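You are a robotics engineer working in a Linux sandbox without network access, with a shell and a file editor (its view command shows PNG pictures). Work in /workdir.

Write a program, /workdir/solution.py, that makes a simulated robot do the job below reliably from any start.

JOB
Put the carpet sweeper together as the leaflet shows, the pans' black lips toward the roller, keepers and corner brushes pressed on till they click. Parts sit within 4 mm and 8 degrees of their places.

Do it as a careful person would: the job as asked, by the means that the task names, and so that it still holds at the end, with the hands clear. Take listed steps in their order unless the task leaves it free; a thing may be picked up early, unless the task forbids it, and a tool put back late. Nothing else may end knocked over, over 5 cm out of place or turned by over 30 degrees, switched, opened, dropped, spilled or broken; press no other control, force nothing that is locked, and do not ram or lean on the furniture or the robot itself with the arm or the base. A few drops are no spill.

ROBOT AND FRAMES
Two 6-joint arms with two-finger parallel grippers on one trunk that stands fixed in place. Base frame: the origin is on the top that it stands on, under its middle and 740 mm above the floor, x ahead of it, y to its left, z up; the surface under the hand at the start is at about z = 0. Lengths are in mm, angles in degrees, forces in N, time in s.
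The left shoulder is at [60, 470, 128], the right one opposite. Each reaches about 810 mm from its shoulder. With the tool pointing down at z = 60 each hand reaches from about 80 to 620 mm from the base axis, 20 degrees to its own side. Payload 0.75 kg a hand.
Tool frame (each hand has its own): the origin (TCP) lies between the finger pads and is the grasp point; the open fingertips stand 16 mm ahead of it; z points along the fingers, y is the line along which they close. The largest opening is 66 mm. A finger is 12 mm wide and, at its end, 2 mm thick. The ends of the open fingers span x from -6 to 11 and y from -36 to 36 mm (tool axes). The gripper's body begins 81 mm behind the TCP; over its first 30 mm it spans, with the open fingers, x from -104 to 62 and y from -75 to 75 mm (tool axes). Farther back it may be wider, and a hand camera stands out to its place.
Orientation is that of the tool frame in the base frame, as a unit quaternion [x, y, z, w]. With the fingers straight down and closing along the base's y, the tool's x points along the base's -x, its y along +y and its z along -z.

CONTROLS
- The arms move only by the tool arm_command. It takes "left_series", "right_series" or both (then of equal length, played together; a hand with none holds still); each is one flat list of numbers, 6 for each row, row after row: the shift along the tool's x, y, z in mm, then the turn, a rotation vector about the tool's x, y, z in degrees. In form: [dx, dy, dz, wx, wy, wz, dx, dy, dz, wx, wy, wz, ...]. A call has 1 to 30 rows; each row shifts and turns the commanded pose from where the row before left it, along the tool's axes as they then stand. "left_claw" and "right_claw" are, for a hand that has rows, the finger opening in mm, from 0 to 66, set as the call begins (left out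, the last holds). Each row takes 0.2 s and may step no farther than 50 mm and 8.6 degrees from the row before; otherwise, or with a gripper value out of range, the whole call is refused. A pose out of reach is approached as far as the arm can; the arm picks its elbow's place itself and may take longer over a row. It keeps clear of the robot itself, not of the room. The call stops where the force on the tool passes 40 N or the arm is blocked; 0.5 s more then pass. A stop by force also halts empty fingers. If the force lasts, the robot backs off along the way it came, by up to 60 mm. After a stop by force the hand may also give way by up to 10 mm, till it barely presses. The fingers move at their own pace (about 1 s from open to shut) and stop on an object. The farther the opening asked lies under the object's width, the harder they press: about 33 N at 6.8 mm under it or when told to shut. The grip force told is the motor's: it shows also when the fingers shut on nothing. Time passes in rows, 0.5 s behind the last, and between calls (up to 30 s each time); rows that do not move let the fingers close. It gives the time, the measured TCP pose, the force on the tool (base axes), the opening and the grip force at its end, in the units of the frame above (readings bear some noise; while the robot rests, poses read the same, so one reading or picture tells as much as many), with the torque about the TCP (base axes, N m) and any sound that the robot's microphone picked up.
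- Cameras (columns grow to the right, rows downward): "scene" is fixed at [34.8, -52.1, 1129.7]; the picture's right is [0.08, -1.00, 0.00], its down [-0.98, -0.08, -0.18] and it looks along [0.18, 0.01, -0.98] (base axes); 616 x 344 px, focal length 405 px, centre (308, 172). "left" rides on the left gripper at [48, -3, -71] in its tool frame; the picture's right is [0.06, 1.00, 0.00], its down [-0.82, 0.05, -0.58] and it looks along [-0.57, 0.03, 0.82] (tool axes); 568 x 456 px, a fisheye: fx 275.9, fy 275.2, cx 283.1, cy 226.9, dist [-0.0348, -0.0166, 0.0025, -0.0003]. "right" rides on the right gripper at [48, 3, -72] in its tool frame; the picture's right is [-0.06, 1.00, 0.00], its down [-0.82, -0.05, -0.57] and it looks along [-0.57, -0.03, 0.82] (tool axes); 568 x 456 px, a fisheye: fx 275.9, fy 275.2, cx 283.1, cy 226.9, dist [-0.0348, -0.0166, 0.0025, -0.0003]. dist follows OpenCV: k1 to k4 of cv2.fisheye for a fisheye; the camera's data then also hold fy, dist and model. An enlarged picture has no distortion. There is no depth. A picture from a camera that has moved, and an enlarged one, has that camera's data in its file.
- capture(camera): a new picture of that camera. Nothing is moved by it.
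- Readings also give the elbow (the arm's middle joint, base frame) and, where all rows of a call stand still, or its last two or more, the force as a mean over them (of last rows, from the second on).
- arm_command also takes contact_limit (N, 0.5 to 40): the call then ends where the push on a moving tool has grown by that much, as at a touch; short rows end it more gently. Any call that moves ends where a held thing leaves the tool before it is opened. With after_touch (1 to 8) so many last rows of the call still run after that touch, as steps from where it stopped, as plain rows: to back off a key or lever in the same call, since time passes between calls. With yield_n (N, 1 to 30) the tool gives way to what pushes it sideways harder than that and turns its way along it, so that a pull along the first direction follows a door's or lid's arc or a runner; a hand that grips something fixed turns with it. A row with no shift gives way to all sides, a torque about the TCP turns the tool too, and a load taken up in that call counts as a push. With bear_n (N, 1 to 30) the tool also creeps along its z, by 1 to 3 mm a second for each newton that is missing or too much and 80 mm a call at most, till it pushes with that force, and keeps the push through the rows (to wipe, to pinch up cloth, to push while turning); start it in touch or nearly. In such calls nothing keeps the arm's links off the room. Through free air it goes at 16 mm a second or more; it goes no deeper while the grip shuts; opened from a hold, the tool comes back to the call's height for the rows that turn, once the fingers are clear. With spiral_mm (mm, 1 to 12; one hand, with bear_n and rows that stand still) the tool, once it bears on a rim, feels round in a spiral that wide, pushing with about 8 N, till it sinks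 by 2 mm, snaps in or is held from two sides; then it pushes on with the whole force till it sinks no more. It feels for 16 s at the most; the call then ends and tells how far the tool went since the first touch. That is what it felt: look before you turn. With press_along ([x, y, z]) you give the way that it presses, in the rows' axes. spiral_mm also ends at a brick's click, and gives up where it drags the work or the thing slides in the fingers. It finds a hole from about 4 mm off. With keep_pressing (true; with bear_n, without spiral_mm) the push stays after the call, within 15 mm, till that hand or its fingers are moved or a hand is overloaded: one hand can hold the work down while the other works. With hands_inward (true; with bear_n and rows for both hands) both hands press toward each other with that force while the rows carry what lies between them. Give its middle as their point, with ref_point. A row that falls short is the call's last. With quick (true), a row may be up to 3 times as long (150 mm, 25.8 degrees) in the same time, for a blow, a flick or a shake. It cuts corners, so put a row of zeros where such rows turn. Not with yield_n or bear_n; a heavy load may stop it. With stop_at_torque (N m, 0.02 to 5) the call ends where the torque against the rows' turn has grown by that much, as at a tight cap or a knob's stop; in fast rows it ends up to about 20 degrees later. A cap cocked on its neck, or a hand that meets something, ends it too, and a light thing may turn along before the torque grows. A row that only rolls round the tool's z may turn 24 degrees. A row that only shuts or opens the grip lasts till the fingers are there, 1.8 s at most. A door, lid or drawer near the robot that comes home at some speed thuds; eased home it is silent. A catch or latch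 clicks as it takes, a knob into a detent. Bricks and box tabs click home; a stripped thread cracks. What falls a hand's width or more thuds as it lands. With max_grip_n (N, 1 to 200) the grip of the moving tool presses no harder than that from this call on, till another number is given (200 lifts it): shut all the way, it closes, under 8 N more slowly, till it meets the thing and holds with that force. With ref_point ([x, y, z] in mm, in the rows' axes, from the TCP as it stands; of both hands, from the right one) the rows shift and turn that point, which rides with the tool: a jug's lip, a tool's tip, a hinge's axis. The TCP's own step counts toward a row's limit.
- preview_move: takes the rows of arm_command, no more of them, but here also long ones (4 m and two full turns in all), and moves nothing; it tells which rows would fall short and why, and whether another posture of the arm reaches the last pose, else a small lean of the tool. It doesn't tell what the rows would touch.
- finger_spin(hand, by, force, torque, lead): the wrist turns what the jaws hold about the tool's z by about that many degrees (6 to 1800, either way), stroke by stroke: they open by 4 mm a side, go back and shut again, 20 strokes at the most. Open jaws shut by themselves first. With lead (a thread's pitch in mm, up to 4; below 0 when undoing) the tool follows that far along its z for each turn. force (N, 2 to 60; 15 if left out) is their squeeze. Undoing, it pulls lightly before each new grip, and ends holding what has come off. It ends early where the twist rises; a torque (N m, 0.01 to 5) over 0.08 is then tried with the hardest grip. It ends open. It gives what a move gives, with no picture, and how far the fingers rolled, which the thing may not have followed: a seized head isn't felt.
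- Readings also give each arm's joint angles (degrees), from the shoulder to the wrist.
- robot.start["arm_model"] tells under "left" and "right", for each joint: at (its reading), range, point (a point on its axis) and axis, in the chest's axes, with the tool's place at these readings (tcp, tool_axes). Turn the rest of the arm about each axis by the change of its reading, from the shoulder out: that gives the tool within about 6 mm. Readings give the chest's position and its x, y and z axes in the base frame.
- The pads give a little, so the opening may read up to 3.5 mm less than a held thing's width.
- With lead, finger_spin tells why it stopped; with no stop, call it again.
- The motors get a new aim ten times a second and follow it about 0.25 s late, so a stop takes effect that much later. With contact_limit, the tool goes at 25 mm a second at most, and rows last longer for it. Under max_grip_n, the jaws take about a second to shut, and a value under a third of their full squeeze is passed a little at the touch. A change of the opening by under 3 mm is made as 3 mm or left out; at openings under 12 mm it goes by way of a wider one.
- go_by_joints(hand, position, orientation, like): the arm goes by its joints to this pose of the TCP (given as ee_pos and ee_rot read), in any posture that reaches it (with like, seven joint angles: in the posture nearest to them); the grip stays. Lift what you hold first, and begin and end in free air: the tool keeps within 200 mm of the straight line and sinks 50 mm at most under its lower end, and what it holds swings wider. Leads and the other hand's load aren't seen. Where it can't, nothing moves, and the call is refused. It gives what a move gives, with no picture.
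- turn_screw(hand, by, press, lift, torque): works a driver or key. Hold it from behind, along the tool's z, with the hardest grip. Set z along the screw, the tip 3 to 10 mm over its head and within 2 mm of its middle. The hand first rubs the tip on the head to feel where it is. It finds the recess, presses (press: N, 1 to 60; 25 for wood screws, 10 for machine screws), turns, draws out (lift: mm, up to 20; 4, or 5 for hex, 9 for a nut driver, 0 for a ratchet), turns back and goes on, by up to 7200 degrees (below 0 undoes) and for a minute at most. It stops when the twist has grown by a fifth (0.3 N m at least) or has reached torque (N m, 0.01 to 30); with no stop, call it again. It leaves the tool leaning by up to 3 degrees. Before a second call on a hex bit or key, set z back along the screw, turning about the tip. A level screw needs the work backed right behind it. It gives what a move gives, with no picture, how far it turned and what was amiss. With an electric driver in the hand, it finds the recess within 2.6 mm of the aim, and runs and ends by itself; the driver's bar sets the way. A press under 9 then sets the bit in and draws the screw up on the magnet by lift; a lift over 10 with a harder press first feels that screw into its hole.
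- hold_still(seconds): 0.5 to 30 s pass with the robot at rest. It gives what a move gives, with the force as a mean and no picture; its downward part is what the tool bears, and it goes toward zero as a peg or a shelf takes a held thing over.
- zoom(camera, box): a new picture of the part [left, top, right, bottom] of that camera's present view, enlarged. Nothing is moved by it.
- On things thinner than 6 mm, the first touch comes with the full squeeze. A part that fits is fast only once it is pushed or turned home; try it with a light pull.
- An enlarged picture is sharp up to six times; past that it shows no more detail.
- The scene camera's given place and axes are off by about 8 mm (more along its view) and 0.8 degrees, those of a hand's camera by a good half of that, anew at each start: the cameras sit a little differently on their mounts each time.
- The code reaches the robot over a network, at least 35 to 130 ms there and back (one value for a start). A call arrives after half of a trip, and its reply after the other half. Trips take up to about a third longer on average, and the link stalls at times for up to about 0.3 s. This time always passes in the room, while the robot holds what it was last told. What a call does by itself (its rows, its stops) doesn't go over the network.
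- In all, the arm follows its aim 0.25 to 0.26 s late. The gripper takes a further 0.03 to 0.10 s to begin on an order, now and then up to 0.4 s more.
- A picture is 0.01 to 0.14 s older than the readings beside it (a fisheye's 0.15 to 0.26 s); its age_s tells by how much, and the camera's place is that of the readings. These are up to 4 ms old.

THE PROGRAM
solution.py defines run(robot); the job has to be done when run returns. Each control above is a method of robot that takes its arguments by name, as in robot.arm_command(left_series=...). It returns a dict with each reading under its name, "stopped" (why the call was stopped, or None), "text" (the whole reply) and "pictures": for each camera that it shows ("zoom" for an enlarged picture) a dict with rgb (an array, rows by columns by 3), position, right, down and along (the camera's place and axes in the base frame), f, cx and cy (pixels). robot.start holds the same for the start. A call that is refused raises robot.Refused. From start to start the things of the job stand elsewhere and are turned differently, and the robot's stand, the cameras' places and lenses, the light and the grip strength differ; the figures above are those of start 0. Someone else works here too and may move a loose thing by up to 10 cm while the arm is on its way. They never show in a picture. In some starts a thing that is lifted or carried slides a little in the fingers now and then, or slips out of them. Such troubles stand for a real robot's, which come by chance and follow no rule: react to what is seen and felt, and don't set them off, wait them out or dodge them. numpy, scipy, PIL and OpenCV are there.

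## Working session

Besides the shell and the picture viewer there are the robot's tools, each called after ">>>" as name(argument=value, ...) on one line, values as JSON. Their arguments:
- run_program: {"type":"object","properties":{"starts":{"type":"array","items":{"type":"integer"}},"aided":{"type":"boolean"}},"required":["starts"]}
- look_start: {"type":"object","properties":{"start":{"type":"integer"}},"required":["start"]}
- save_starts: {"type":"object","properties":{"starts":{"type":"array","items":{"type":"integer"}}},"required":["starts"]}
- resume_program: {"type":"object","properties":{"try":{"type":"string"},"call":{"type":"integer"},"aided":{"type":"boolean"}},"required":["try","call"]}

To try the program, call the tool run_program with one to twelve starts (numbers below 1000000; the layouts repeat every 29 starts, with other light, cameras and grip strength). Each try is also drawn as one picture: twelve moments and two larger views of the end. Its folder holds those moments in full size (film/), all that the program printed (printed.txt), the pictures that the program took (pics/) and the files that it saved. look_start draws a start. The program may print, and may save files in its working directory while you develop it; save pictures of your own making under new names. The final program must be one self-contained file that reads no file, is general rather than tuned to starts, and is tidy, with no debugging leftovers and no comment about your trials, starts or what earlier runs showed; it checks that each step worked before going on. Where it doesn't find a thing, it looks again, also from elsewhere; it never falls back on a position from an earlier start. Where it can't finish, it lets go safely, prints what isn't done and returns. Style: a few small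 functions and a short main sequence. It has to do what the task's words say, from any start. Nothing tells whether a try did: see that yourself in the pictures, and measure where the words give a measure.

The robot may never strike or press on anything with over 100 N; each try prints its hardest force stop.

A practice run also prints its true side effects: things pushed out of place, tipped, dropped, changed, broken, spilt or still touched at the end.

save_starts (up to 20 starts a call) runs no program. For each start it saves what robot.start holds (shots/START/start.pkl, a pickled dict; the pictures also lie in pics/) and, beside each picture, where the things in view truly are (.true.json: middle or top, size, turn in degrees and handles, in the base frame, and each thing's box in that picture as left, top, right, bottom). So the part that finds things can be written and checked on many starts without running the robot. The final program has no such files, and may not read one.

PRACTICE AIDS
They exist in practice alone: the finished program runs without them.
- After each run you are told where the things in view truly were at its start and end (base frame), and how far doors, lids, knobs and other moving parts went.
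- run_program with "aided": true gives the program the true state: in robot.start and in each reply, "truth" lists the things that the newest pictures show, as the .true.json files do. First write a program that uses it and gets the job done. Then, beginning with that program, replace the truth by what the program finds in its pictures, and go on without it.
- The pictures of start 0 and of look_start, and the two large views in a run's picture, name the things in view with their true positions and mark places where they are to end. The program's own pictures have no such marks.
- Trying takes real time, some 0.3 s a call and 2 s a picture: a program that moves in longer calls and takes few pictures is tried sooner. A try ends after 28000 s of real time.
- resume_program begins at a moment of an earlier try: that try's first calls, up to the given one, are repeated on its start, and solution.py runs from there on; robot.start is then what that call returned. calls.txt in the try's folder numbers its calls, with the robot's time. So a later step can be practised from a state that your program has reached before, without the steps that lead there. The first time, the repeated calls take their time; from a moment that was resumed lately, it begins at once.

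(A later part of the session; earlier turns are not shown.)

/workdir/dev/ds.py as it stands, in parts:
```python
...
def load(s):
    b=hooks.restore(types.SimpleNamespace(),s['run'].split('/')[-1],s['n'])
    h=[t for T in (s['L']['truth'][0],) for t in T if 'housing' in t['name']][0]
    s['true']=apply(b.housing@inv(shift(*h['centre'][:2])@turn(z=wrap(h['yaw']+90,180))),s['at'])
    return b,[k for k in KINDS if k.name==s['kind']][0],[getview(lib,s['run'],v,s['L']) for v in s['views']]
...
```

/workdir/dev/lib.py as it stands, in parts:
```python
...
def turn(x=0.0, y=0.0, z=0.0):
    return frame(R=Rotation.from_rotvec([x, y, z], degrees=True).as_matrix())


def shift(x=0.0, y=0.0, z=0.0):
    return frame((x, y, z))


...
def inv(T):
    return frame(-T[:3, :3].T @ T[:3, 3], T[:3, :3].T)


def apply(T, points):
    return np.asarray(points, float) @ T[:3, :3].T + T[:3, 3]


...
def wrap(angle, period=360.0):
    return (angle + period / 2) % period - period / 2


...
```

```bash
cd /workdir/dev; export OMP_NUM_THREADS=1 OPENBLAS_NUM_THREADS=1; grep "^corner\|hover\|down\|  at\|push\|seat\|HEARD\|left c\|tips" ../runs/037_start154/out.txt; python - <<'E'
import pickle,numpy as np
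from lib import *
L=pickle.load(open("/workdir/runs/037_start154/log.pkl",'rb'))
H=shift(338,-5); last=None
for n,T in sorted(L['truth'].items()):
    for t in T:
        if 'housing' in t['name']: H=shift(*t['centre'][:2])@turn(z=wrap(t['yaw']+90,180))
    s=[(apply(inv(H),t['centre']).round(1).tolist(),t['tilt']) for t in T if 'corner' in t['name'] and 50<t['centre'][2]<66]
    if s: print(n,s)
E
```

```text
corner brush 0 233
  hover [-0.2  0.3 14.  -0.2  0.2 -0. ]
  down [-0.4  0.  -0.   0.5  1.2 -0.1] [1.0, 0.9, 5.8]
  at 262
  push 14 [-0.1 -0.1 -0.3 -0. ] [2.7, 1.2, 12.6]
  push 14 [-0.1 -0.2  0.3  0. ] [-1.3, -1.8, -0.2]
  seat [-0.6  0.1  0.4  0.7  1.4 -0. ]
  left corner brush 0 [ 0.2 -0.4 -2.1 -0.9  1.4 -0. ]
  tips [ 1.2  0.5  3.5 -0.2] [-0.8, -0.9, 7.0] [-0.02  0.08 -1.  ]
  HEARD snap
  push 18 [-0.7  0.  -1.6 -0. ] [0.9, 1.1, 15.3]
  push 18 [-1.   0.6 -1.2  0. ] [0.9, 0.9, 6.0]
corner brush 1 280
  hover [-0.1 -0.4 14.6 -0.  -0.2 -0.2]
  down [ 0.4 -0.1  5.6  0.4  0.3 -0.2] [0.7, 0.4, 5.5]
  at 302
  push 14 [-0.1  0.6 -5.6  0.4] [1.3, -1.1, 6.3]
  push 14 [-0.1  0.2 -5.3  0.4] [2.9, -2.6, 1.2]
  seat [ 0.1  0.5  0.5  1.6 -0.6 -0.2]
  left corner brush 1 [ 0.1  0.4 -2.6  1.7  0.2 -0.1]
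  tips [1.4 0.1 4.2 0.5] [-0.9, 0.5, 5.7] [-0.02 -0.08 -1.  ]
  push 18 [-0.3  1.5 -1.1 -0.3] [-0.7, 0.4, 12.8]
  push 18 [ 0.1  0.7  0.1 -0.3] [-1.1, 3.6, 3.7]
  tips [ 1.3 -1.4  4.1  0.4] [-4.0, 4.2, 8.1] [-0.02 -0.08 -1.  ]
  HEARD snap
  push 24 [-0.7  0.6 -1.5 -0. ] [1.4, -0.1, 20.7]
  push 24 [-0.9  0.7 -0.9 -0. ] [0.1, -0.5, 3.9]
corner brush 2 322
  hover [-0.1  0.2 13.   0.  -0.1  0. ]
  down [ 0.5 -0.1  4.4 -0.7 -0.1 -0.2] [0.7, 0.4, 1.3]
  at 345
  push 14 [-0.   0.2 -3.8 -0.1] [1.2, 3.3, 2.4]
  push 14 [-0.2  0.1 -1.4  0.2] [-0.9, -1.4, -0.9]
  seat [ 0.8 -0.3  1.7 -0.5 -0.7 -0.1]
  left corner brush 2 [ 0.1 -0.2 -1.3 -0.2  0.3 -0.1]
  tips [1.2 1.9 2.1 0.5] [-2.3, -3.3, 8.1] [ 0. -0. -1.]
  push 18 [-0.2 -0.2 -0.3  0. ] [0.2, 1.6, 14.3]
  push 18 [-0.1 -0.2  0.1 -0. ] [0.8, 0.5, 4.4]
  tips [ 1.1  1.4  2.1 -0. ] [-1.7, -3.8, 7.3] [ 0. -0. -1.]
  HEARD snap
  push 24 [-0.6 -0.8 -1.3  0.2] [0.5, 1.0, 18.3]
  push 24 [-0.5 -1.  -1.1  0.2] [0.0, -1.1, 1.0]
corner brush 3 366
  hover [ 0.2  0.3 13.7  0.   0.2  0.1]
  down [-0.7  0.4  5.2  0.1 -0.1  0.5] [-0.9, -0.9, 7.9]
  at 390
  push 14 [-0.9 -1.2 -4.8 -0.1] [2.0, 4.8, 8.1]
  push 14 [-0.9 -1.4 -3.4 -0.1] [-1.1, 0.3, -1.7]
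  seat [-1.5 -0.2  0.8 -0.2  0.2  0.4]
  left corner brush 3 [ 0.2 -0.1 -1.9 -0.4  0.2  0.1]
  tips [0.1 0.9 3.6 0.1] [-1.0, -5.0, 5.9] [ 0.3   0.3  -0.91]
  HEARD snap
  push 18 [-1.  -0.5 -1.4 -0.1] [2.0, 4.7, 15.1]
  push 18 [-0.5 -0.1 -1.   0.2] [-0.5, 0.0, 3.2]
249 [([-138.0, -157.0, 57.0], 1)]
253 [([92.0, -109.0, 59.0], 1)]
254 [([92.0, -109.0, 59.0], 1)]
255 [([91.0, -110.0, 61.0], 1)]
256 [([93.0, -110.0, 63.0], 0)]
257 [([93.0, -110.0, 63.0], 0)]
258 [([93.0, -110.0, 63.0], 0)]
259 [([92.0, -110.0, 65.0], 0)]
260 [([92.0, -111.0, 52.0], 1)]
261 [([92.0, -111.0, 51.0], 1)]
262 [([92.0, -111.0, 51.0], 1)]
263 [([92.0, -111.0, 51.0], 1)]
264 [([92.0, -111.0, 51.0], 1)]
265 [([92.0, -111.0, 51.0], 1)]
266 [([93.0, -111.0, 51.0], 0)]
267 [([93.0, -111.0, 51.0], 0)]
268 [([93.0, -111.0, 51.0], 0)]
269 [([93.0, -111.0, 51.0], 0)]
270 [([93.0, -111.0, 51.0], 1)]
271 [([93.0, -111.0, 51.0], 1)]
272 [([93.0, -111.0, 51.0], 1)]
273 [([93.0, -111.0, 51.0], 1)]
274 [([93.0, -111.0, 51.0], 1)]
275 [([93.0, -111.0, 51.0], 2)]
276 [([93.0, -111.0, 51.0], 4)]
277 [([93.0, -111.0, 51.0], 3)]
292 [([-203.0, -37.0, 61.0], 0)]
295 [([91.0, 112.0, 64.0], 0)]
296 [([91.0, 112.0, 64.0], 0)]
297 [([91.0, 112.0, 65.0], 0)]
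298 [([91.0, 112.0, 65.0], 0)]
299 [([91.0, 111.0, 65.0], 1)]
300 [([91.0, 111.0, 57.0], 1)]
301 [([92.0, 111.0, 56.0], 1)]
302 [([92.0, 111.0, 56.0], 1)]
303 [([92.0, 112.0, 51.0], 1)]
304 [([92.0, 111.0, 51.0], 1)]
305 [([92.0, 111.0, 51.0], 1)]
306 [([92.0, 111.0, 51.0], 0)]
307 [([92.0, 111.0, 51.0], 0)]
308 [([92.0, 111.0, 51.0], 0)]
309 [([92.0, 111.0, 51.0], 0)]
310 [([92.0, 111.0, 51.0], 0)]
311 [([92.0, 111.0, 51.0], 0)]
312 [([92.0, 111.0, 51.0], 2)]
313 [([92.0, 111.0, 51.0], 1)]
315 [([92.0, 111.0, 51.0], 2)]
316 [([92.0, 111.0, 51.0], 0)]
317 [([92.0, 111.0, 51.0], 0)]
318 [([92.0, 111.0, 51.0], 1)]
319 [([92.0, 111.0, 51.0], 1)]
332 [([-183.0, -294.0, 58.0], 0)]
335 [([-92.0, -112.0, 63.0], 1)]
336 [([-92.0, -112.0, 63.0], 1)]
337 [([-93.0, -111.0, 63.0], 1)]
340 [([-92.0, -110.0, 60.0], 2)]
341 [([-92.0, -110.0, 62.0], 0)]
342 [([-93.0, -110.0, 64.0], 0)]
343 [([-93.0, -111.0, 57.0], 1)]
344 [([-93.0, -111.0, 55.0], 1)]
345 [([-93.0, -111.0, 55.0], 1)]
346 [([-92.0, -111.0, 51.0], 1)]
347 [([-93.0, -111.0, 54.0], 1)]
348 [([-93.0, -111.0, 54.0], 1)]
349 [([-92.0, -111.0, 51.0], 0)]
350 [([-92.0, -111.0, 51.0], 0)]
351 [([-92.0, -111.0, 51.0], 0)]
352 [([-92.0, -111.0, 51.0], 0)]
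353 [([-92.0, -111.0, 51.0], 0)]
354 [([-92.0, -111.0, 51.0], 0)]
355 [([-92.0, -111.0, 51.0], 0)]
356 [([-92.0, -111.0, 51.0], 0)]
357 [([-92.0, -110.0, 51.0], 1)]
358 [([-92.0, -111.0, 51.0], 0)]
359 [([-92.0, -111.0, 51.0], 1)]
360 [([-93.0, -111.0, 51.0], 0)]
361 [([-93.0, -111.0, 51.0], 0)]
362 [([-93.0, -111.0, 51.0], 0)]
363 [([-92.0, -110.0, 51.0], 1)]
377 [([162.0, -89.0, 57.0], 0)]
380 [([-92.0, 112.0, 65.0], 4)]
381 [([-92.0, 112.0, 65.0], 4)]
382 [([-91.0, 111.0, 65.0], 4)]
383 [([-92.0, 112.0, 64.0], 4)]
384 [([-92.0, 112.0, 65.0], 4)]
385 [([-92.0, 111.0, 64.0], 4)]
386 [([-92.0, 111.0, 63.0], 4)]
387 [([-93.0, 111.0, 65.0], 3)]
388 [([-92.0, 112.0, 65.0], 4)]
389 [([-93.0, 111.0, 56.0], 4)]
390 [([-93.0, 111.0, 56.0], 4)]
391 [([-94.0, 110.0, 52.0], 3)]
392 [([-94.0, 110.0, 53.0], 3)]
393 [([-94.0, 110.0, 53.0], 3)]
394 [([-93.0, 111.0, 51.0], 0)]
395 [([-93.0, 110.0, 51.0], 0)]
396 [([-93.0, 110.0, 51.0], 0)]
397 [([-93.0, 110.0, 51.0], 0)]
398 [([-93.0, 110.0, 51.0], 0)]
399 [([-93.0, 110.0, 51.0], 0)]
400 [([-93.0, 110.0, 51.0], 0)]
```

```bash
cd /workdir/dev; grep -n "check_hold(bench, arm); print" p9_job.py; cat p9_job.py
```

```text
375:        if DEBUG and kind.stud: check_hold(bench, arm); print('  at', bench.robot.n)


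# ---------------------------------------------------------------- the bench and looking about on it

TRAVEL, CARRY = 145.0, 85.0  # how high an empty hand and a load keep over the table
HOME = {side: downward([300, 470 * sign, 240]) for side, sign in SIDE.items()}
LOOKOUTS = [(480, 480), (480, 280), (480, 90), (290, 130), (70, 120), (70, 290), (280, 320), (260, 520)]


class Bench:
    """What is known of the things on the table, and the arms that work on them."""

    def __init__(self, robot):
        self.robot, self.arms = robot, {side: Arm(robot, side) for side in SIDE}
        self.housing, self.leaflet, self.parts, self.wood = None, None, [], None
        self.scene_error = np.eye(4)  # from where the scene camera shows the housing to where the hands find it

    def of(self, kind):
        return [part for part in self.parts if part.kind is kind]

    def loose(self, kind):
        return [part for part in self.of(kind) if part.seat is None]

    def in_seat(self, kind, seat):
        return next((part for part in self.of(kind) if part.seat == seat), None)

    def unfinished(self):
        """The seats that are still to be filled or pressed home, in the leaflet's order."""
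        return [(kind, seat) for kind in KINDS for seat in range(len(kind.seats))
                if not (part := self.in_seat(kind, seat)) or kind.stud and not part.clicked]

    def over_housing(self, points):
        return (np.abs(apply(inv(self.housing), points)[..., :2]) < [110, 130]).all(-1)

    @staticmethod
    def may_lie_at(point):
        from_feet = min(norm(point[:2] - shoulder(side)[:2]) for side in SIDE)
        return from_feet > 108 and norm(point[:2]) > 50 and point[0] > -30

    def things(self, *left_out):
        return [(HOUSING, self.housing, 0.3)] + [(p.kind.shape, p.pose, 1.0) for p in self.parts if p not in left_out]

    def relief(self, *left_out):
        solids = [apply(pose, points) for shape, pose, _ in self.things(*left_out) for points in shape.solids]
        solids += [apply(self.leaflet, strip) for strip in LEAFLET_ZONE]
        return Relief(solids + FIXTURES, self.leaflet[0, 3] + 200)

    def use(self, side):
        """Gives an arm, with the other one out of its way."""
        for other, arm in self.arms.items():
            if other != side and norm(unstep(inv(HOME[other]) @ arm.tool())) > 30:
                self.travel(arm, HOME[other])
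        return self.arms.get(side)

    def nearer_arm(self, part):
        return self.use("left" if part.pose[1, 3] > 0 else "right")

    def travel(self, arm, goal, **options):
        """Goes up, across and down; by way of the free middle of the arm's side if the direct way is tight."""
        def lifted(pose):
            return within_reach(arm.side, shift(z=max(height - apply(pose, points)[:, 2].min(), 0)) @ pose)

        def tightness(poses):
            path = [q for a, b in zip(poses, poses[1:]) for q in arm.route(a, b)]
            return max(relief.crowding(apply(forward(arm.side, q), points)) for q in path)

        points, height = hand_points(OPEN), TRAVEL
        if arm.load:
            points, height = np.vstack([points, apply(arm.held, arm.load.kind.shape.p[::10])]), CARRY
        relief, up, over = self.relief(arm.load), lifted(arm.tool()), lifted(goal)
        middle = [shift(z=30) @ lifted(frame([260, 230 * SIDE[arm.side], 0], pose[:3, :3])) for pose in (up, over)]
        way = min([[up, over], [up, middle[0], over], [up, middle[1], over], [up, *middle, over]],
                  key=lambda poses: tightness(poses) + 0.1 * len(poses))
        arm.move(*way, goal, **options)

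    def look_at(self, point, side, distance, slant=(0, 0)):
        """A hand's view of a point from above, as nearly as may be along a line of this slant."""
        sights, _ = slants(point, range(-30, 31, 10))
        tools = sights @ shift(z=-distance) @ turn(y=10) @ shift(-48, 0, 71)
        costs = (8 + 40 * norm(slant)) * norm(sights[:, :2, 2] - slant) ** 2 + 0.2 * tools[:, 0, 0]
        arm = self.use(side)
        self.travel(arm, easiest(self.relief(), side, tools, costs, OPEN), opening=OPEN)
        return arm.look()

    def survey(self, wobble):
        """Views of the whole table."""
        places = [([x, y * SIDE[side], 20], side) for side in SIDE for x, y in LOOKOUTS]
        views = [self.look_at(place + RNG.uniform(-wobble, wobble, 3) * [1, 1, 0], side, 300) for place, side in places]
        self.wood = from_above(views, "wood", 0) > 0.5
        return views

    def look_round_about(self, point):
        """Views of a point from four sides."""
        side = "left" if point[1] > 0 else "right"
        ways = unit(np.array([[1, 1], [1, -1], [-1, -1], [-1, 1]]))
        return [self.look_at(point, side, 240, 0.5 * way) for way in ways]

    def follow_housing(self, view, rough=True):
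        """Corrects the housing's pose by a hand's view; tells whether it shows there."""
        for spread in [[2, 2, 2, 0.4, 0.4, 0.7], [5, 5, 3, 0.7, 0.7, 2], [14, 14, 4, 0.7, 0.7, 4]][rough:]:
            pose, share = fit(HOUSING, self.housing, spread, [view], self.things()[1:], spread[0] > 2)
            if DEBUG: print('  housing', round(share,2), unstep(inv(self.housing)@pose).round(1))
            if share > 0.65:
                self.move_housing(pose)
                return True
        return False

    def check_housing(self, views):
        """Makes sure where the housing is, by the scene camera if these views do not tell."""
        if not any(self.follow_housing(view) for view in best_views(views, self.housing[:3, 3], 4)):
            self.move_housing(self.housing_in_scene())

    def move_housing(self, pose):
        for part in self.parts:
            if part.seat is not None:
                part.pose = pose @ inv(self.housing) @ part.pose
        self.housing = pose

    def housing_in_scene(self):
        """Where the scene camera shows the housing; the hands draw back if they hide it."""
        for back in (0, 80):
            for arm in self.arms.values():
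                arm.move(within_reach(arm.side, shift(z=max(200 - arm.tool()[2, 3], 0)) @ arm.tool()),
                         shift(-back / 2, SIDE[arm.side] * back / 2) @ HOME[arm.side])
            pose = find_housing(View(self.robot.capture(camera="scene")["pictures"]["scene"]))
            if pose is not None:
                return self.scene_error @ pose
        raise GiveUp("the housing was not found")


def calibrate(bench):
    """Finds the housing and learns from it how far the arms' readings are off."""
    for arm in bench.arms.values():
        arm.tie()
    for _ in range(3):
        with contextlib.suppress(Setback):
            housing, sightings, fingers = bench.housing_in_scene(), [], {}
            for arm in bench.arms.values():
                seen, fingers[arm] = sight_housing(arm, housing)
                sightings += seen
                arm.move(HOME[arm.side])
            moved = norm(unstep(inv(housing) @ bench.housing_in_scene()))
            if DEBUG: print('moved', moved, len(sightings))
            if moved < 4 and len(sightings) > 1.5 * len(SIGHTS):
                bench.housing, misses = solve_offsets(sightings, fingers, housing)
                bench.leaflet = shift(*bench.housing[:2, 3] + [200, 0])
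                if DEBUG: print('cal', misses.round(1))
                if np.median(misses) < 2.5:
                    bench.scene_error = bench.housing @ inv(housing)
                    return
    raise GiveUp("the hands' cameras do not agree on the housing")


# How far a part may be from where it is thought to be: shifts and turns.
ROUGHLY, NEARLY, CLOSELY = ((5, 5, 3), (0.7, 0.7, 3)), ((2, 2, 2.5), (0.5, 0.5, 1)), ((1.5, 1.5, 1.5), (0.4, 0.4, 0.7))
SEATED, ASKEW = ((2, 2, 3), (2, 2, 2)), ((5, 5, 6), (7, 7, 7))
GRIPPED, SLID = ((1, 0.3, 1), (0.7, 1, 0.4)), ((6, 0.3, 6), (2, 12, 2))  # these two in the tool's axes


def sight(bench, part, views, doubt, wider=ASKEW, axes=np.eye(4)):
    """Corrects a part's pose by some views, searching wider if it matches poorly; tells whether it shows there."""
    kind, guess, best = part.kind, part.pose, 0.0
    least = 0.15 if bench.over_housing(guess[:3, 3]) else 0.3
    for moves, turns in (doubt, wider):
        spread = kind.spread(inv(axes) @ guess, moves, turns)
        pose, share = fit(kind.shape, guess, spread, views, bench.things(part), rough=moves[0] > 2)
        if DEBUG: print('  part', round(share,2), round(likeness(kind, pose, views, bench.housing),2), unstep(inv(guess)@pose).round(1))
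        shaded = kind is PAN and share > 0.8  # a pan's inside is too dim to show white
        if share > max(0.5, best + 0.1) and (shaded or likeness(kind, pose, views, bench.housing) > least):
            part.pose, best = pose, share
        if best > 0.65:
            break
    return best > 0


def seat_of(bench, part, sideways, height, angle):
    """The seat in which the part lies, with neither end standing higher than this, or None."""
    for seat, pose in enumerate(part.kind.seats):
        errors = [unstep(inv(bench.housing @ pose) @ part.pose @ spin) for spin in part.kind.turns]
        error = min(errors, key=lambda e: norm(e[3:]))
        rise = part.kind.rise(inv(bench.housing) @ part.pose) - pose[2, 3]
        if DEBUG and norm(error[:2]) < 20: print('  left', part.kind.name, seat, error.round(1))
        if norm(error[:2]) < sideways and -7 < rise < height and norm(error[3:] * part.kind.free) < angle:
            return seat
    return None


def plain_seat(bench, part, views):
    """The seat in which the views show the part beyond doubt, or None."""
    return seat_of(bench, part, 3, 4, 4) if sight(bench, part, views, SEATED) else None


def housing_views(bench, arm, point):
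    """Views of a point of the housing from either side, each placed by the housing as it shows there."""
    point = apply(inv(bench.housing), point)
    for _ in range(2):
        views = []
        for sway in (-20, 20):
            bench.travel(arm, facing(arm.side, apply(bench.housing, point), 140, 10, sway), opening=OPEN)
            if bench.follow_housing(view := arm.look()):
                views.append(view.moved(inv(bench.housing)))
        if len(views) == 2:
            return [view.moved(bench.housing) for view in views]
        bench.move_housing(bench.housing_in_scene())
    raise Setback("the housing does not show where it was")


def inspect(bench, arm, part):
    """Measures from two sides how a part lies in the housing."""
    views = housing_views(bench, arm, part.pose[:3, 3])
    if sight(bench, part, views, SEATED):
        part.seat = seat_of(bench, part, 4, 6, 6)
    elif part.seat is None or likeness(part.kind, part.pose, views, bench.housing) < 0.2:
        part.seat, part.clicked, part.astray = None, False, True


def inspect_all(bench, kinds):
    """Makes sure that the fitted parts of these kinds are still in their seats."""
    views = housing_views(bench, bench.use("left"), apply(bench.housing, [0, 0, 40]))
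    fitted = [part for part in bench.parts if part.kind in kinds and part.seat is not None]
    for part in [part for part in fitted if plain_seat(bench, part, views) != part.seat]:
        inspect(bench, bench.nearer_arm(part), part)


def which_way_up(bench, part, views):
    """Takes a keeper to lie the other way up if that explains more edges, a brush if it explains what is green."""
    def evidence(guess):
        shape, others = part.kind.shape, bench.things(part)
        pose, share = fit(shape, guess, part.kind.spread(guess, *ROUGHLY), views, others)
        sets = [edges for view in views if len((edges := Edges(shape, pose, view, others)).px)]
        if part.kind is KEEPER:
            return (share - 0.6) * sum(len(e.px) for e in sets)
        green = [sample(e.view.colour("green"), e.view.pixels(apply(pose, 0.85 * e.points))[None])[0] for e in sets]
        return sum(np.mean((0.5 - g) * e.points[:, 2]) for g, e in zip(green, sets))

    if part.kind.stud:
        if DEBUG: print('  way up', round(evidence(part.pose), 1), round(evidence(part.pose @ turn(y=180)), 1))
        part.pose = max(part.pose, part.pose @ turn(y=180), key=evidence)


def examine(bench, kind, point, guesses=()):
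    """Looks from all sides for a part of this kind near a point, however it may lie, and adds it to the bench."""
    found = []
    for _ in range(2):
        views = bench.look_round_about(point * [1, 1, 0] + 30 * UP)
        if norm(point - bench.housing[:3, 3]) < 220:
            bench.check_housing(views)
        score, pose = locate(bench, kind, views, point, guesses)
        if DEBUG: print(' examine', kind.name, point.round(), round(score, 2), unstep(pose).round(), bench.robot.n)
        found.append((score, pose, views))
        if norm(pose[:2, 3] - point[:2]) < 70 or score < 0.15:
            break
        point, guesses = pose[:3, 3], [pose]
    score, pose, views = max(found, key=score_of)
    if score > 0.27:
        bench.parts.append(part := Part(kind, pose))
        which_way_up(bench, part, views)
        if seat_of(bench, part, 8, 10, 10) is not None:
            inspect(bench, bench.nearer_arm(part), part)
            part.astray = False


def look_around(bench, sought, searches):
    """Finds the leaflet and the loose parts afresh; a kind that is sought is also looked for where its colour shows."""
    views = bench.survey(25 * min(searches, 2))
    bench.parts = [part for part in bench.parts if part.seat is not None]
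    bench.check_housing(views)
    pose, share = fit(LEAFLET, bench.leaflet, [30, 30, 0.5, 0.2, 0.2, 1.5],
                      best_views(views, bench.leaflet[:3, 3], 4), bench.things())
    if DEBUG: print('leaflet', round(share,2), pose[:3,3].round())
    if share > 0.7:
        bench.leaflet = pose
    hints = {kind: spot(bench, kind, views) for kind in KINDS if len(bench.of(kind)) < len(kind.seats)}
    for part in [part for part in bench.parts if part.seat is None and bench.over_housing(part.pose[:3, 3])]:
        inspect(bench, bench.nearer_arm(part), part)
    for pose in hints[sought][:2 + searches]:
        if not bench.loose(sought):
            examine(bench, sought, pose[:3, 3])


# ---------------------------------------------------------------- the work

def pick(bench, arm, part, grip):
    """Goes to the part by sight and takes hold of it."""
    def aim(view, doubt, failure):
        if not sight(bench, part, [view], doubt):
            raise Setback(f"the {name} {failure}")
        if norm(unstep(inv(planned) @ part.pose)[3:]) > 12:
            part.astray = False
            raise Setback(f"the {name} lies otherwise than it seemed")
        return part.pose @ grip.tool

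    name, planned, part.astray = part.kind.name, part.pose, True
    bench.travel(arm, within_reach(arm.side, planned @ grip.tool @ STANDOFF), opening=OPEN)
    which_way_up(bench, part, [view := arm.look()])
    arm.move(aim(view, ROUGHLY, "is not where it was") @ shift(z=-50), opening=grip.width + 2 * GAP)
    arm.move(aim(arm.look(), NEARLY, "has been moved"), pace=10, rest=True, contact_limit=22)
    arm.settle(aim(arm.look(), CLOSELY, "is not between the fingers"), FINGERTIPS, 0.7)
    held = about(FINGERTIPS, turn(x=grip.roll)) @ inv(arm.tool()) @ part.pose
    arm.set_fingers(0)
    if DEBUG: print('  grip', arm.opening(), arm.reading[arm.side+'_grasp_force'], unstep(inv(held@grip.tool)).round(1))
    if not -0.1 * grip.width - 3 < (arm.opening() - grip.width) / (1 + (grip.cost >= SPARE)) < 2.5:
        raise Setback(f"the fingers missed the {name}")
    arm.load, arm.held, arm.heard = part, shift(y=-apply(held @ grip.tool, FINGERTIPS)[1]) @ held, ""
    part.astray = False


def check_hold(bench, arm):
    """Looks how the held part lies in the fingers now; gives the view."""
    if not arm.holds():
        raise Setback(f"the {arm.load.kind.name} slipped out of the fingers")
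    view = arm.look()
    arm.load.pose = view.tool @ arm.held
    if DEBUG: print('  held', arm.opening())
    sight(bench, arm.load, [view], GRIPPED, SLID, view.tool)
    arm.held = inv(view.tool) @ arm.load.pose
    return view


def let_go(arm):
    """Opens a little, so that the fingers do not wedge, and draws back to where the camera shows the part."""
    arm.load = None
    arm.set_fingers(np.clip(arm.opening() + GAP + 1, 12, OPEN))
    arm.move(within_reach(arm.side, arm.tool() @ shift(z=-30), 595), pace=10)
    arm.move(within_reach(arm.side, arm.tool() @ shift(10, 0, -55)), opening=OPEN)


def carry(bench, arm, pose):
    bench.travel(arm, within_reach(arm.side, pose @ inv(arm.held)))


def put_down(bench, arm, goal, landing):
    """Sets the held part down by touch, to be taken anew where it lands."""
    part = arm.load
    carry(bench, arm, shift(z=35) @ goal)
    check_hold(bench, arm)
    arm.move(shift(z=5) @ goal @ inv(arm.held), pace=8, rest=True)
    arm.lower((arm.tool() @ arm.held - goal)[2, 3] + 3, arm.held[:3, 3])
    part.pose = arm.tool() @ arm.held @ inv(goal) @ landing
    if DEBUG: print('  down', unstep(inv(landing)@part.pose).round(1), arm.reading[arm.side+'_force'])
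    let_go(arm)
    part.astray = not sight(bench, part, [arm.look()], ROUGHLY)


FEELERS = [(0, 0), (0, 0), (1.2, 0), (-1.2, 0), (0, 1.5), (0, -1.5)]  # the aim's offsets, try by try


def insert(bench, arm, seat):
    """Lowers the held part into its seat; where it stays on the rim, lifts it and aims anew."""
    kind = arm.load.kind

    def above(height, feeler=(0, 0)):
        return bench.housing @ shift(*feeler, height) @ seat

    def height():
        return (arm.tool() @ arm.held - above(0))[2, 3]

    near = False
    for feeler in FEELERS:
        if not near:
            carry(bench, arm, above(60))
            near = bench.follow_housing(check_hold(bench, arm))
        if near:
            arm.move(above(kind.depth + 4) @ inv(arm.held), pace=10, rest=True)
            near = bench.follow_housing(check_hold(bench, arm), rough=False)
        if not near:
            bench.move_housing(bench.housing_in_scene())
            continue
        arm.settle(above(kind.depth + 3, feeler) @ inv(arm.held), arm.held[:3, 3])
        if DEBUG: print('  hover', unstep(inv(above(0))@arm.tool()@arm.held).round(1))
        if height() > kind.depth + 8:
            break
        arm.lower(height() + 2, arm.held[:3, 3])
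        if DEBUG: print('  down', unstep(inv(above(0))@arm.tool()@arm.held).round(1), arm.reading[arm.side+'_force'])
        if DEBUG and kind.stud: check_hold(bench, arm); print('  at', bench.robot.n)
        if kind.stud and height() < kind.depth - 2.5:
            arm.press(14)
        bench.follow_housing(check_hold(bench, arm), rough=False)
        if DEBUG: print('  seat', unstep(inv(above(0))@arm.tool()@arm.held).round(1))
        rise = kind.rise(inv(bench.housing) @ arm.load.pose) - seat[2, 3]
        if rise < (4 if kind.stud else min(kind.depth - 3.5, 11.5)) or "snap" in arm.heard:
            return
    raise Setback(f"the {kind.name} does not go into its place")


def check_seat(bench, arm, part):
    """Sees whether the part that has just been let go lies in a seat."""
    if bench.follow_housing(view := arm.look()):
        part.seat = plain_seat(bench, part, [view])
    if part.seat is None:
        inspect(bench, arm, part)
    if part.seat is None:
        raise Setback(f"the {part.kind.name} does not lie well in its place")


def press_home(bench, arm, part):
    """Presses on the part with the shut fingers, harder each time, till it clicks."""
    tools, leans = slants(apply(part.pose, part.kind.stud), range(-30, 31, 5))
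    tools = np.array([tool @ shift(*-FINGERTIPS) @ shift(x=lean / 6) for tool, lean in zip(tools, leans)])
    roll = np.abs(joints_for(arm.side, tools)[:, 5] - arm.joints()[5])
    touch = easiest(bench.relief(part), arm.side, tools, (leans / 20) ** 2 + roll / 200, 0)
    above = within_reach(arm.side, shift(z=45) @ touch)
    for force in (18, 24, 30):
        arm.move(above, shift(z=7) @ touch, pace=15, opening=0, rest=True)
        arm.settle(shift(z=5) @ touch, FINGERTIPS, 0.8)
        arm.lower(7.9, FINGERTIPS)
        if DEBUG: print('  tips', offset(touch, arm.tool(), FINGERTIPS).round(1), arm.reading[arm.side+'_force'], touch[:3,2].round(2))
        try:
            arm.press(force)
        finally:
            part.clicked = "snap" in arm.heard
        arm.move(above, pace=15)
        if part.clicked:
            return
    raise Setback(f"the {part.kind.name} does not click")


def bring(bench, leg, seat):
    """Carries out one leg of a part's way to its seat; a part that cannot get on is set aside."""
    part, arm, goal = leg.part, bench.use(leg.side), inv(bench.housing) @ leg.goal
    pick(bench, arm, part, leg.grip)
    origin = part.pose
    try:
        arm.move(shift(z=45) @ arm.tool(), pace=10)
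        if not leg.final:
            return put_down(bench, arm, leg.goal, leg.landing)
        insert(bench, arm, goal)
    except Setback:
        if arm.holds():
            place = resting_place(bench, arm, origin)
            put_down(bench, arm, place, place)
        raise
    if part.kind.stud and "snap" in arm.heard:
        part.seat, part.clicked = seat, True
    let_go(arm)
    if not part.clicked:
        check_seat(bench, arm, part)
    if part.kind.stud:
        press_home(bench, arm, part)


def draw_back(bench):
    """Takes the hands away from whatever they were doing; a load is first lowered onto what is below it."""
    for arm in bench.arms.values():
        with contextlib.suppress(Setback):
            if arm.load:
                arm.load.pose, arm.load.astray = arm.tool() @ arm.held, True
                if arm.holds():
                    arm.lower(arm.tool()[2, 3], FINGERTIPS)
            if arm.asked < OPEN:
                let_go(arm)


def fill_seat(bench, kind, seat):
    """Fits a part into a seat; after a setback it tries another grip, and looks about if the part is lost."""
    failures, searches = [], 0
    for _ in range(30):
        if (kind, seat) not in bench.unfinished():
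            return
        if DEBUG: print(kind.name, seat, bench.robot.n); checkpoint(bench)
        tools = []
        try:
            if part := next((part for part in bench.loose(kind) if part.astray), None):
                bench.parts.remove(part)
                examine(bench, kind, part.pose[:3, 3], [part.pose])
            elif part := bench.in_seat(kind, seat):
                inspect(bench, arm := bench.nearer_arm(part), part)
                if bench.in_seat(kind, seat):
                    arm.heard = ""
                    press_home(bench, arm, part)
            elif bench.loose(kind):
                leg, searches = plan(bench, kind, seat, failures), 0
                tools = [(leg.side, pose @ leg.grip.tool) for pose in (leg.part.pose, leg.goal)]
                bring(bench, leg, seat)
            elif searches < 4:
                searches += 1
                look_around(bench, kind, searches - 1)
            else:
                raise GiveUp(f"a {kind.name} was not found")
        except Setback as why:
            print(f"{kind.name}: {why}; trying again")
            draw_back(bench)
            failures += tools
    raise GiveUp(f"a {kind.name} would not go into its place")


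def assemble(bench, kinds, unsecured):
    """Fills the seats of these kinds in order, then makes sure that no unsecured part has come out meanwhile."""
    for _ in range(3):
        for kind, seat in bench.unfinished():
            if kind in kinds:
                fill_seat(bench, kind, seat)
        if DEBUG: print('inspect', bench.robot.n); checkpoint(bench)
        with contextlib.suppress(Setback):
            inspect_all(bench, unsecured)
            if not any(kind in kinds for kind, _ in bench.unfinished()):
                return
    raise GiveUp("the parts do not stay in their places")


def run(robot):
    bench = Bench(robot)
    try:
        calibrate(bench)
        assemble(bench, KINDS[:-1], unsecured=[ROLLER, COMB, PAN, WHEEL])
        assemble(bench, KINDS, unsecured=[PAN])
    except (GiveUp, robot.Refused) as why:
        print(f"Stopped: {why}")
    with contextlib.suppress(Setback, robot.Refused):
        draw_back(bench)
        if bench.housing is not None:
            bench.use(None)
    left = [f"{kind.name} {seat + 1}" for kind, seat in bench.unfinished()]
    print("Not done: " + ", ".join(left) if left else "The sweeper is put together.")
```

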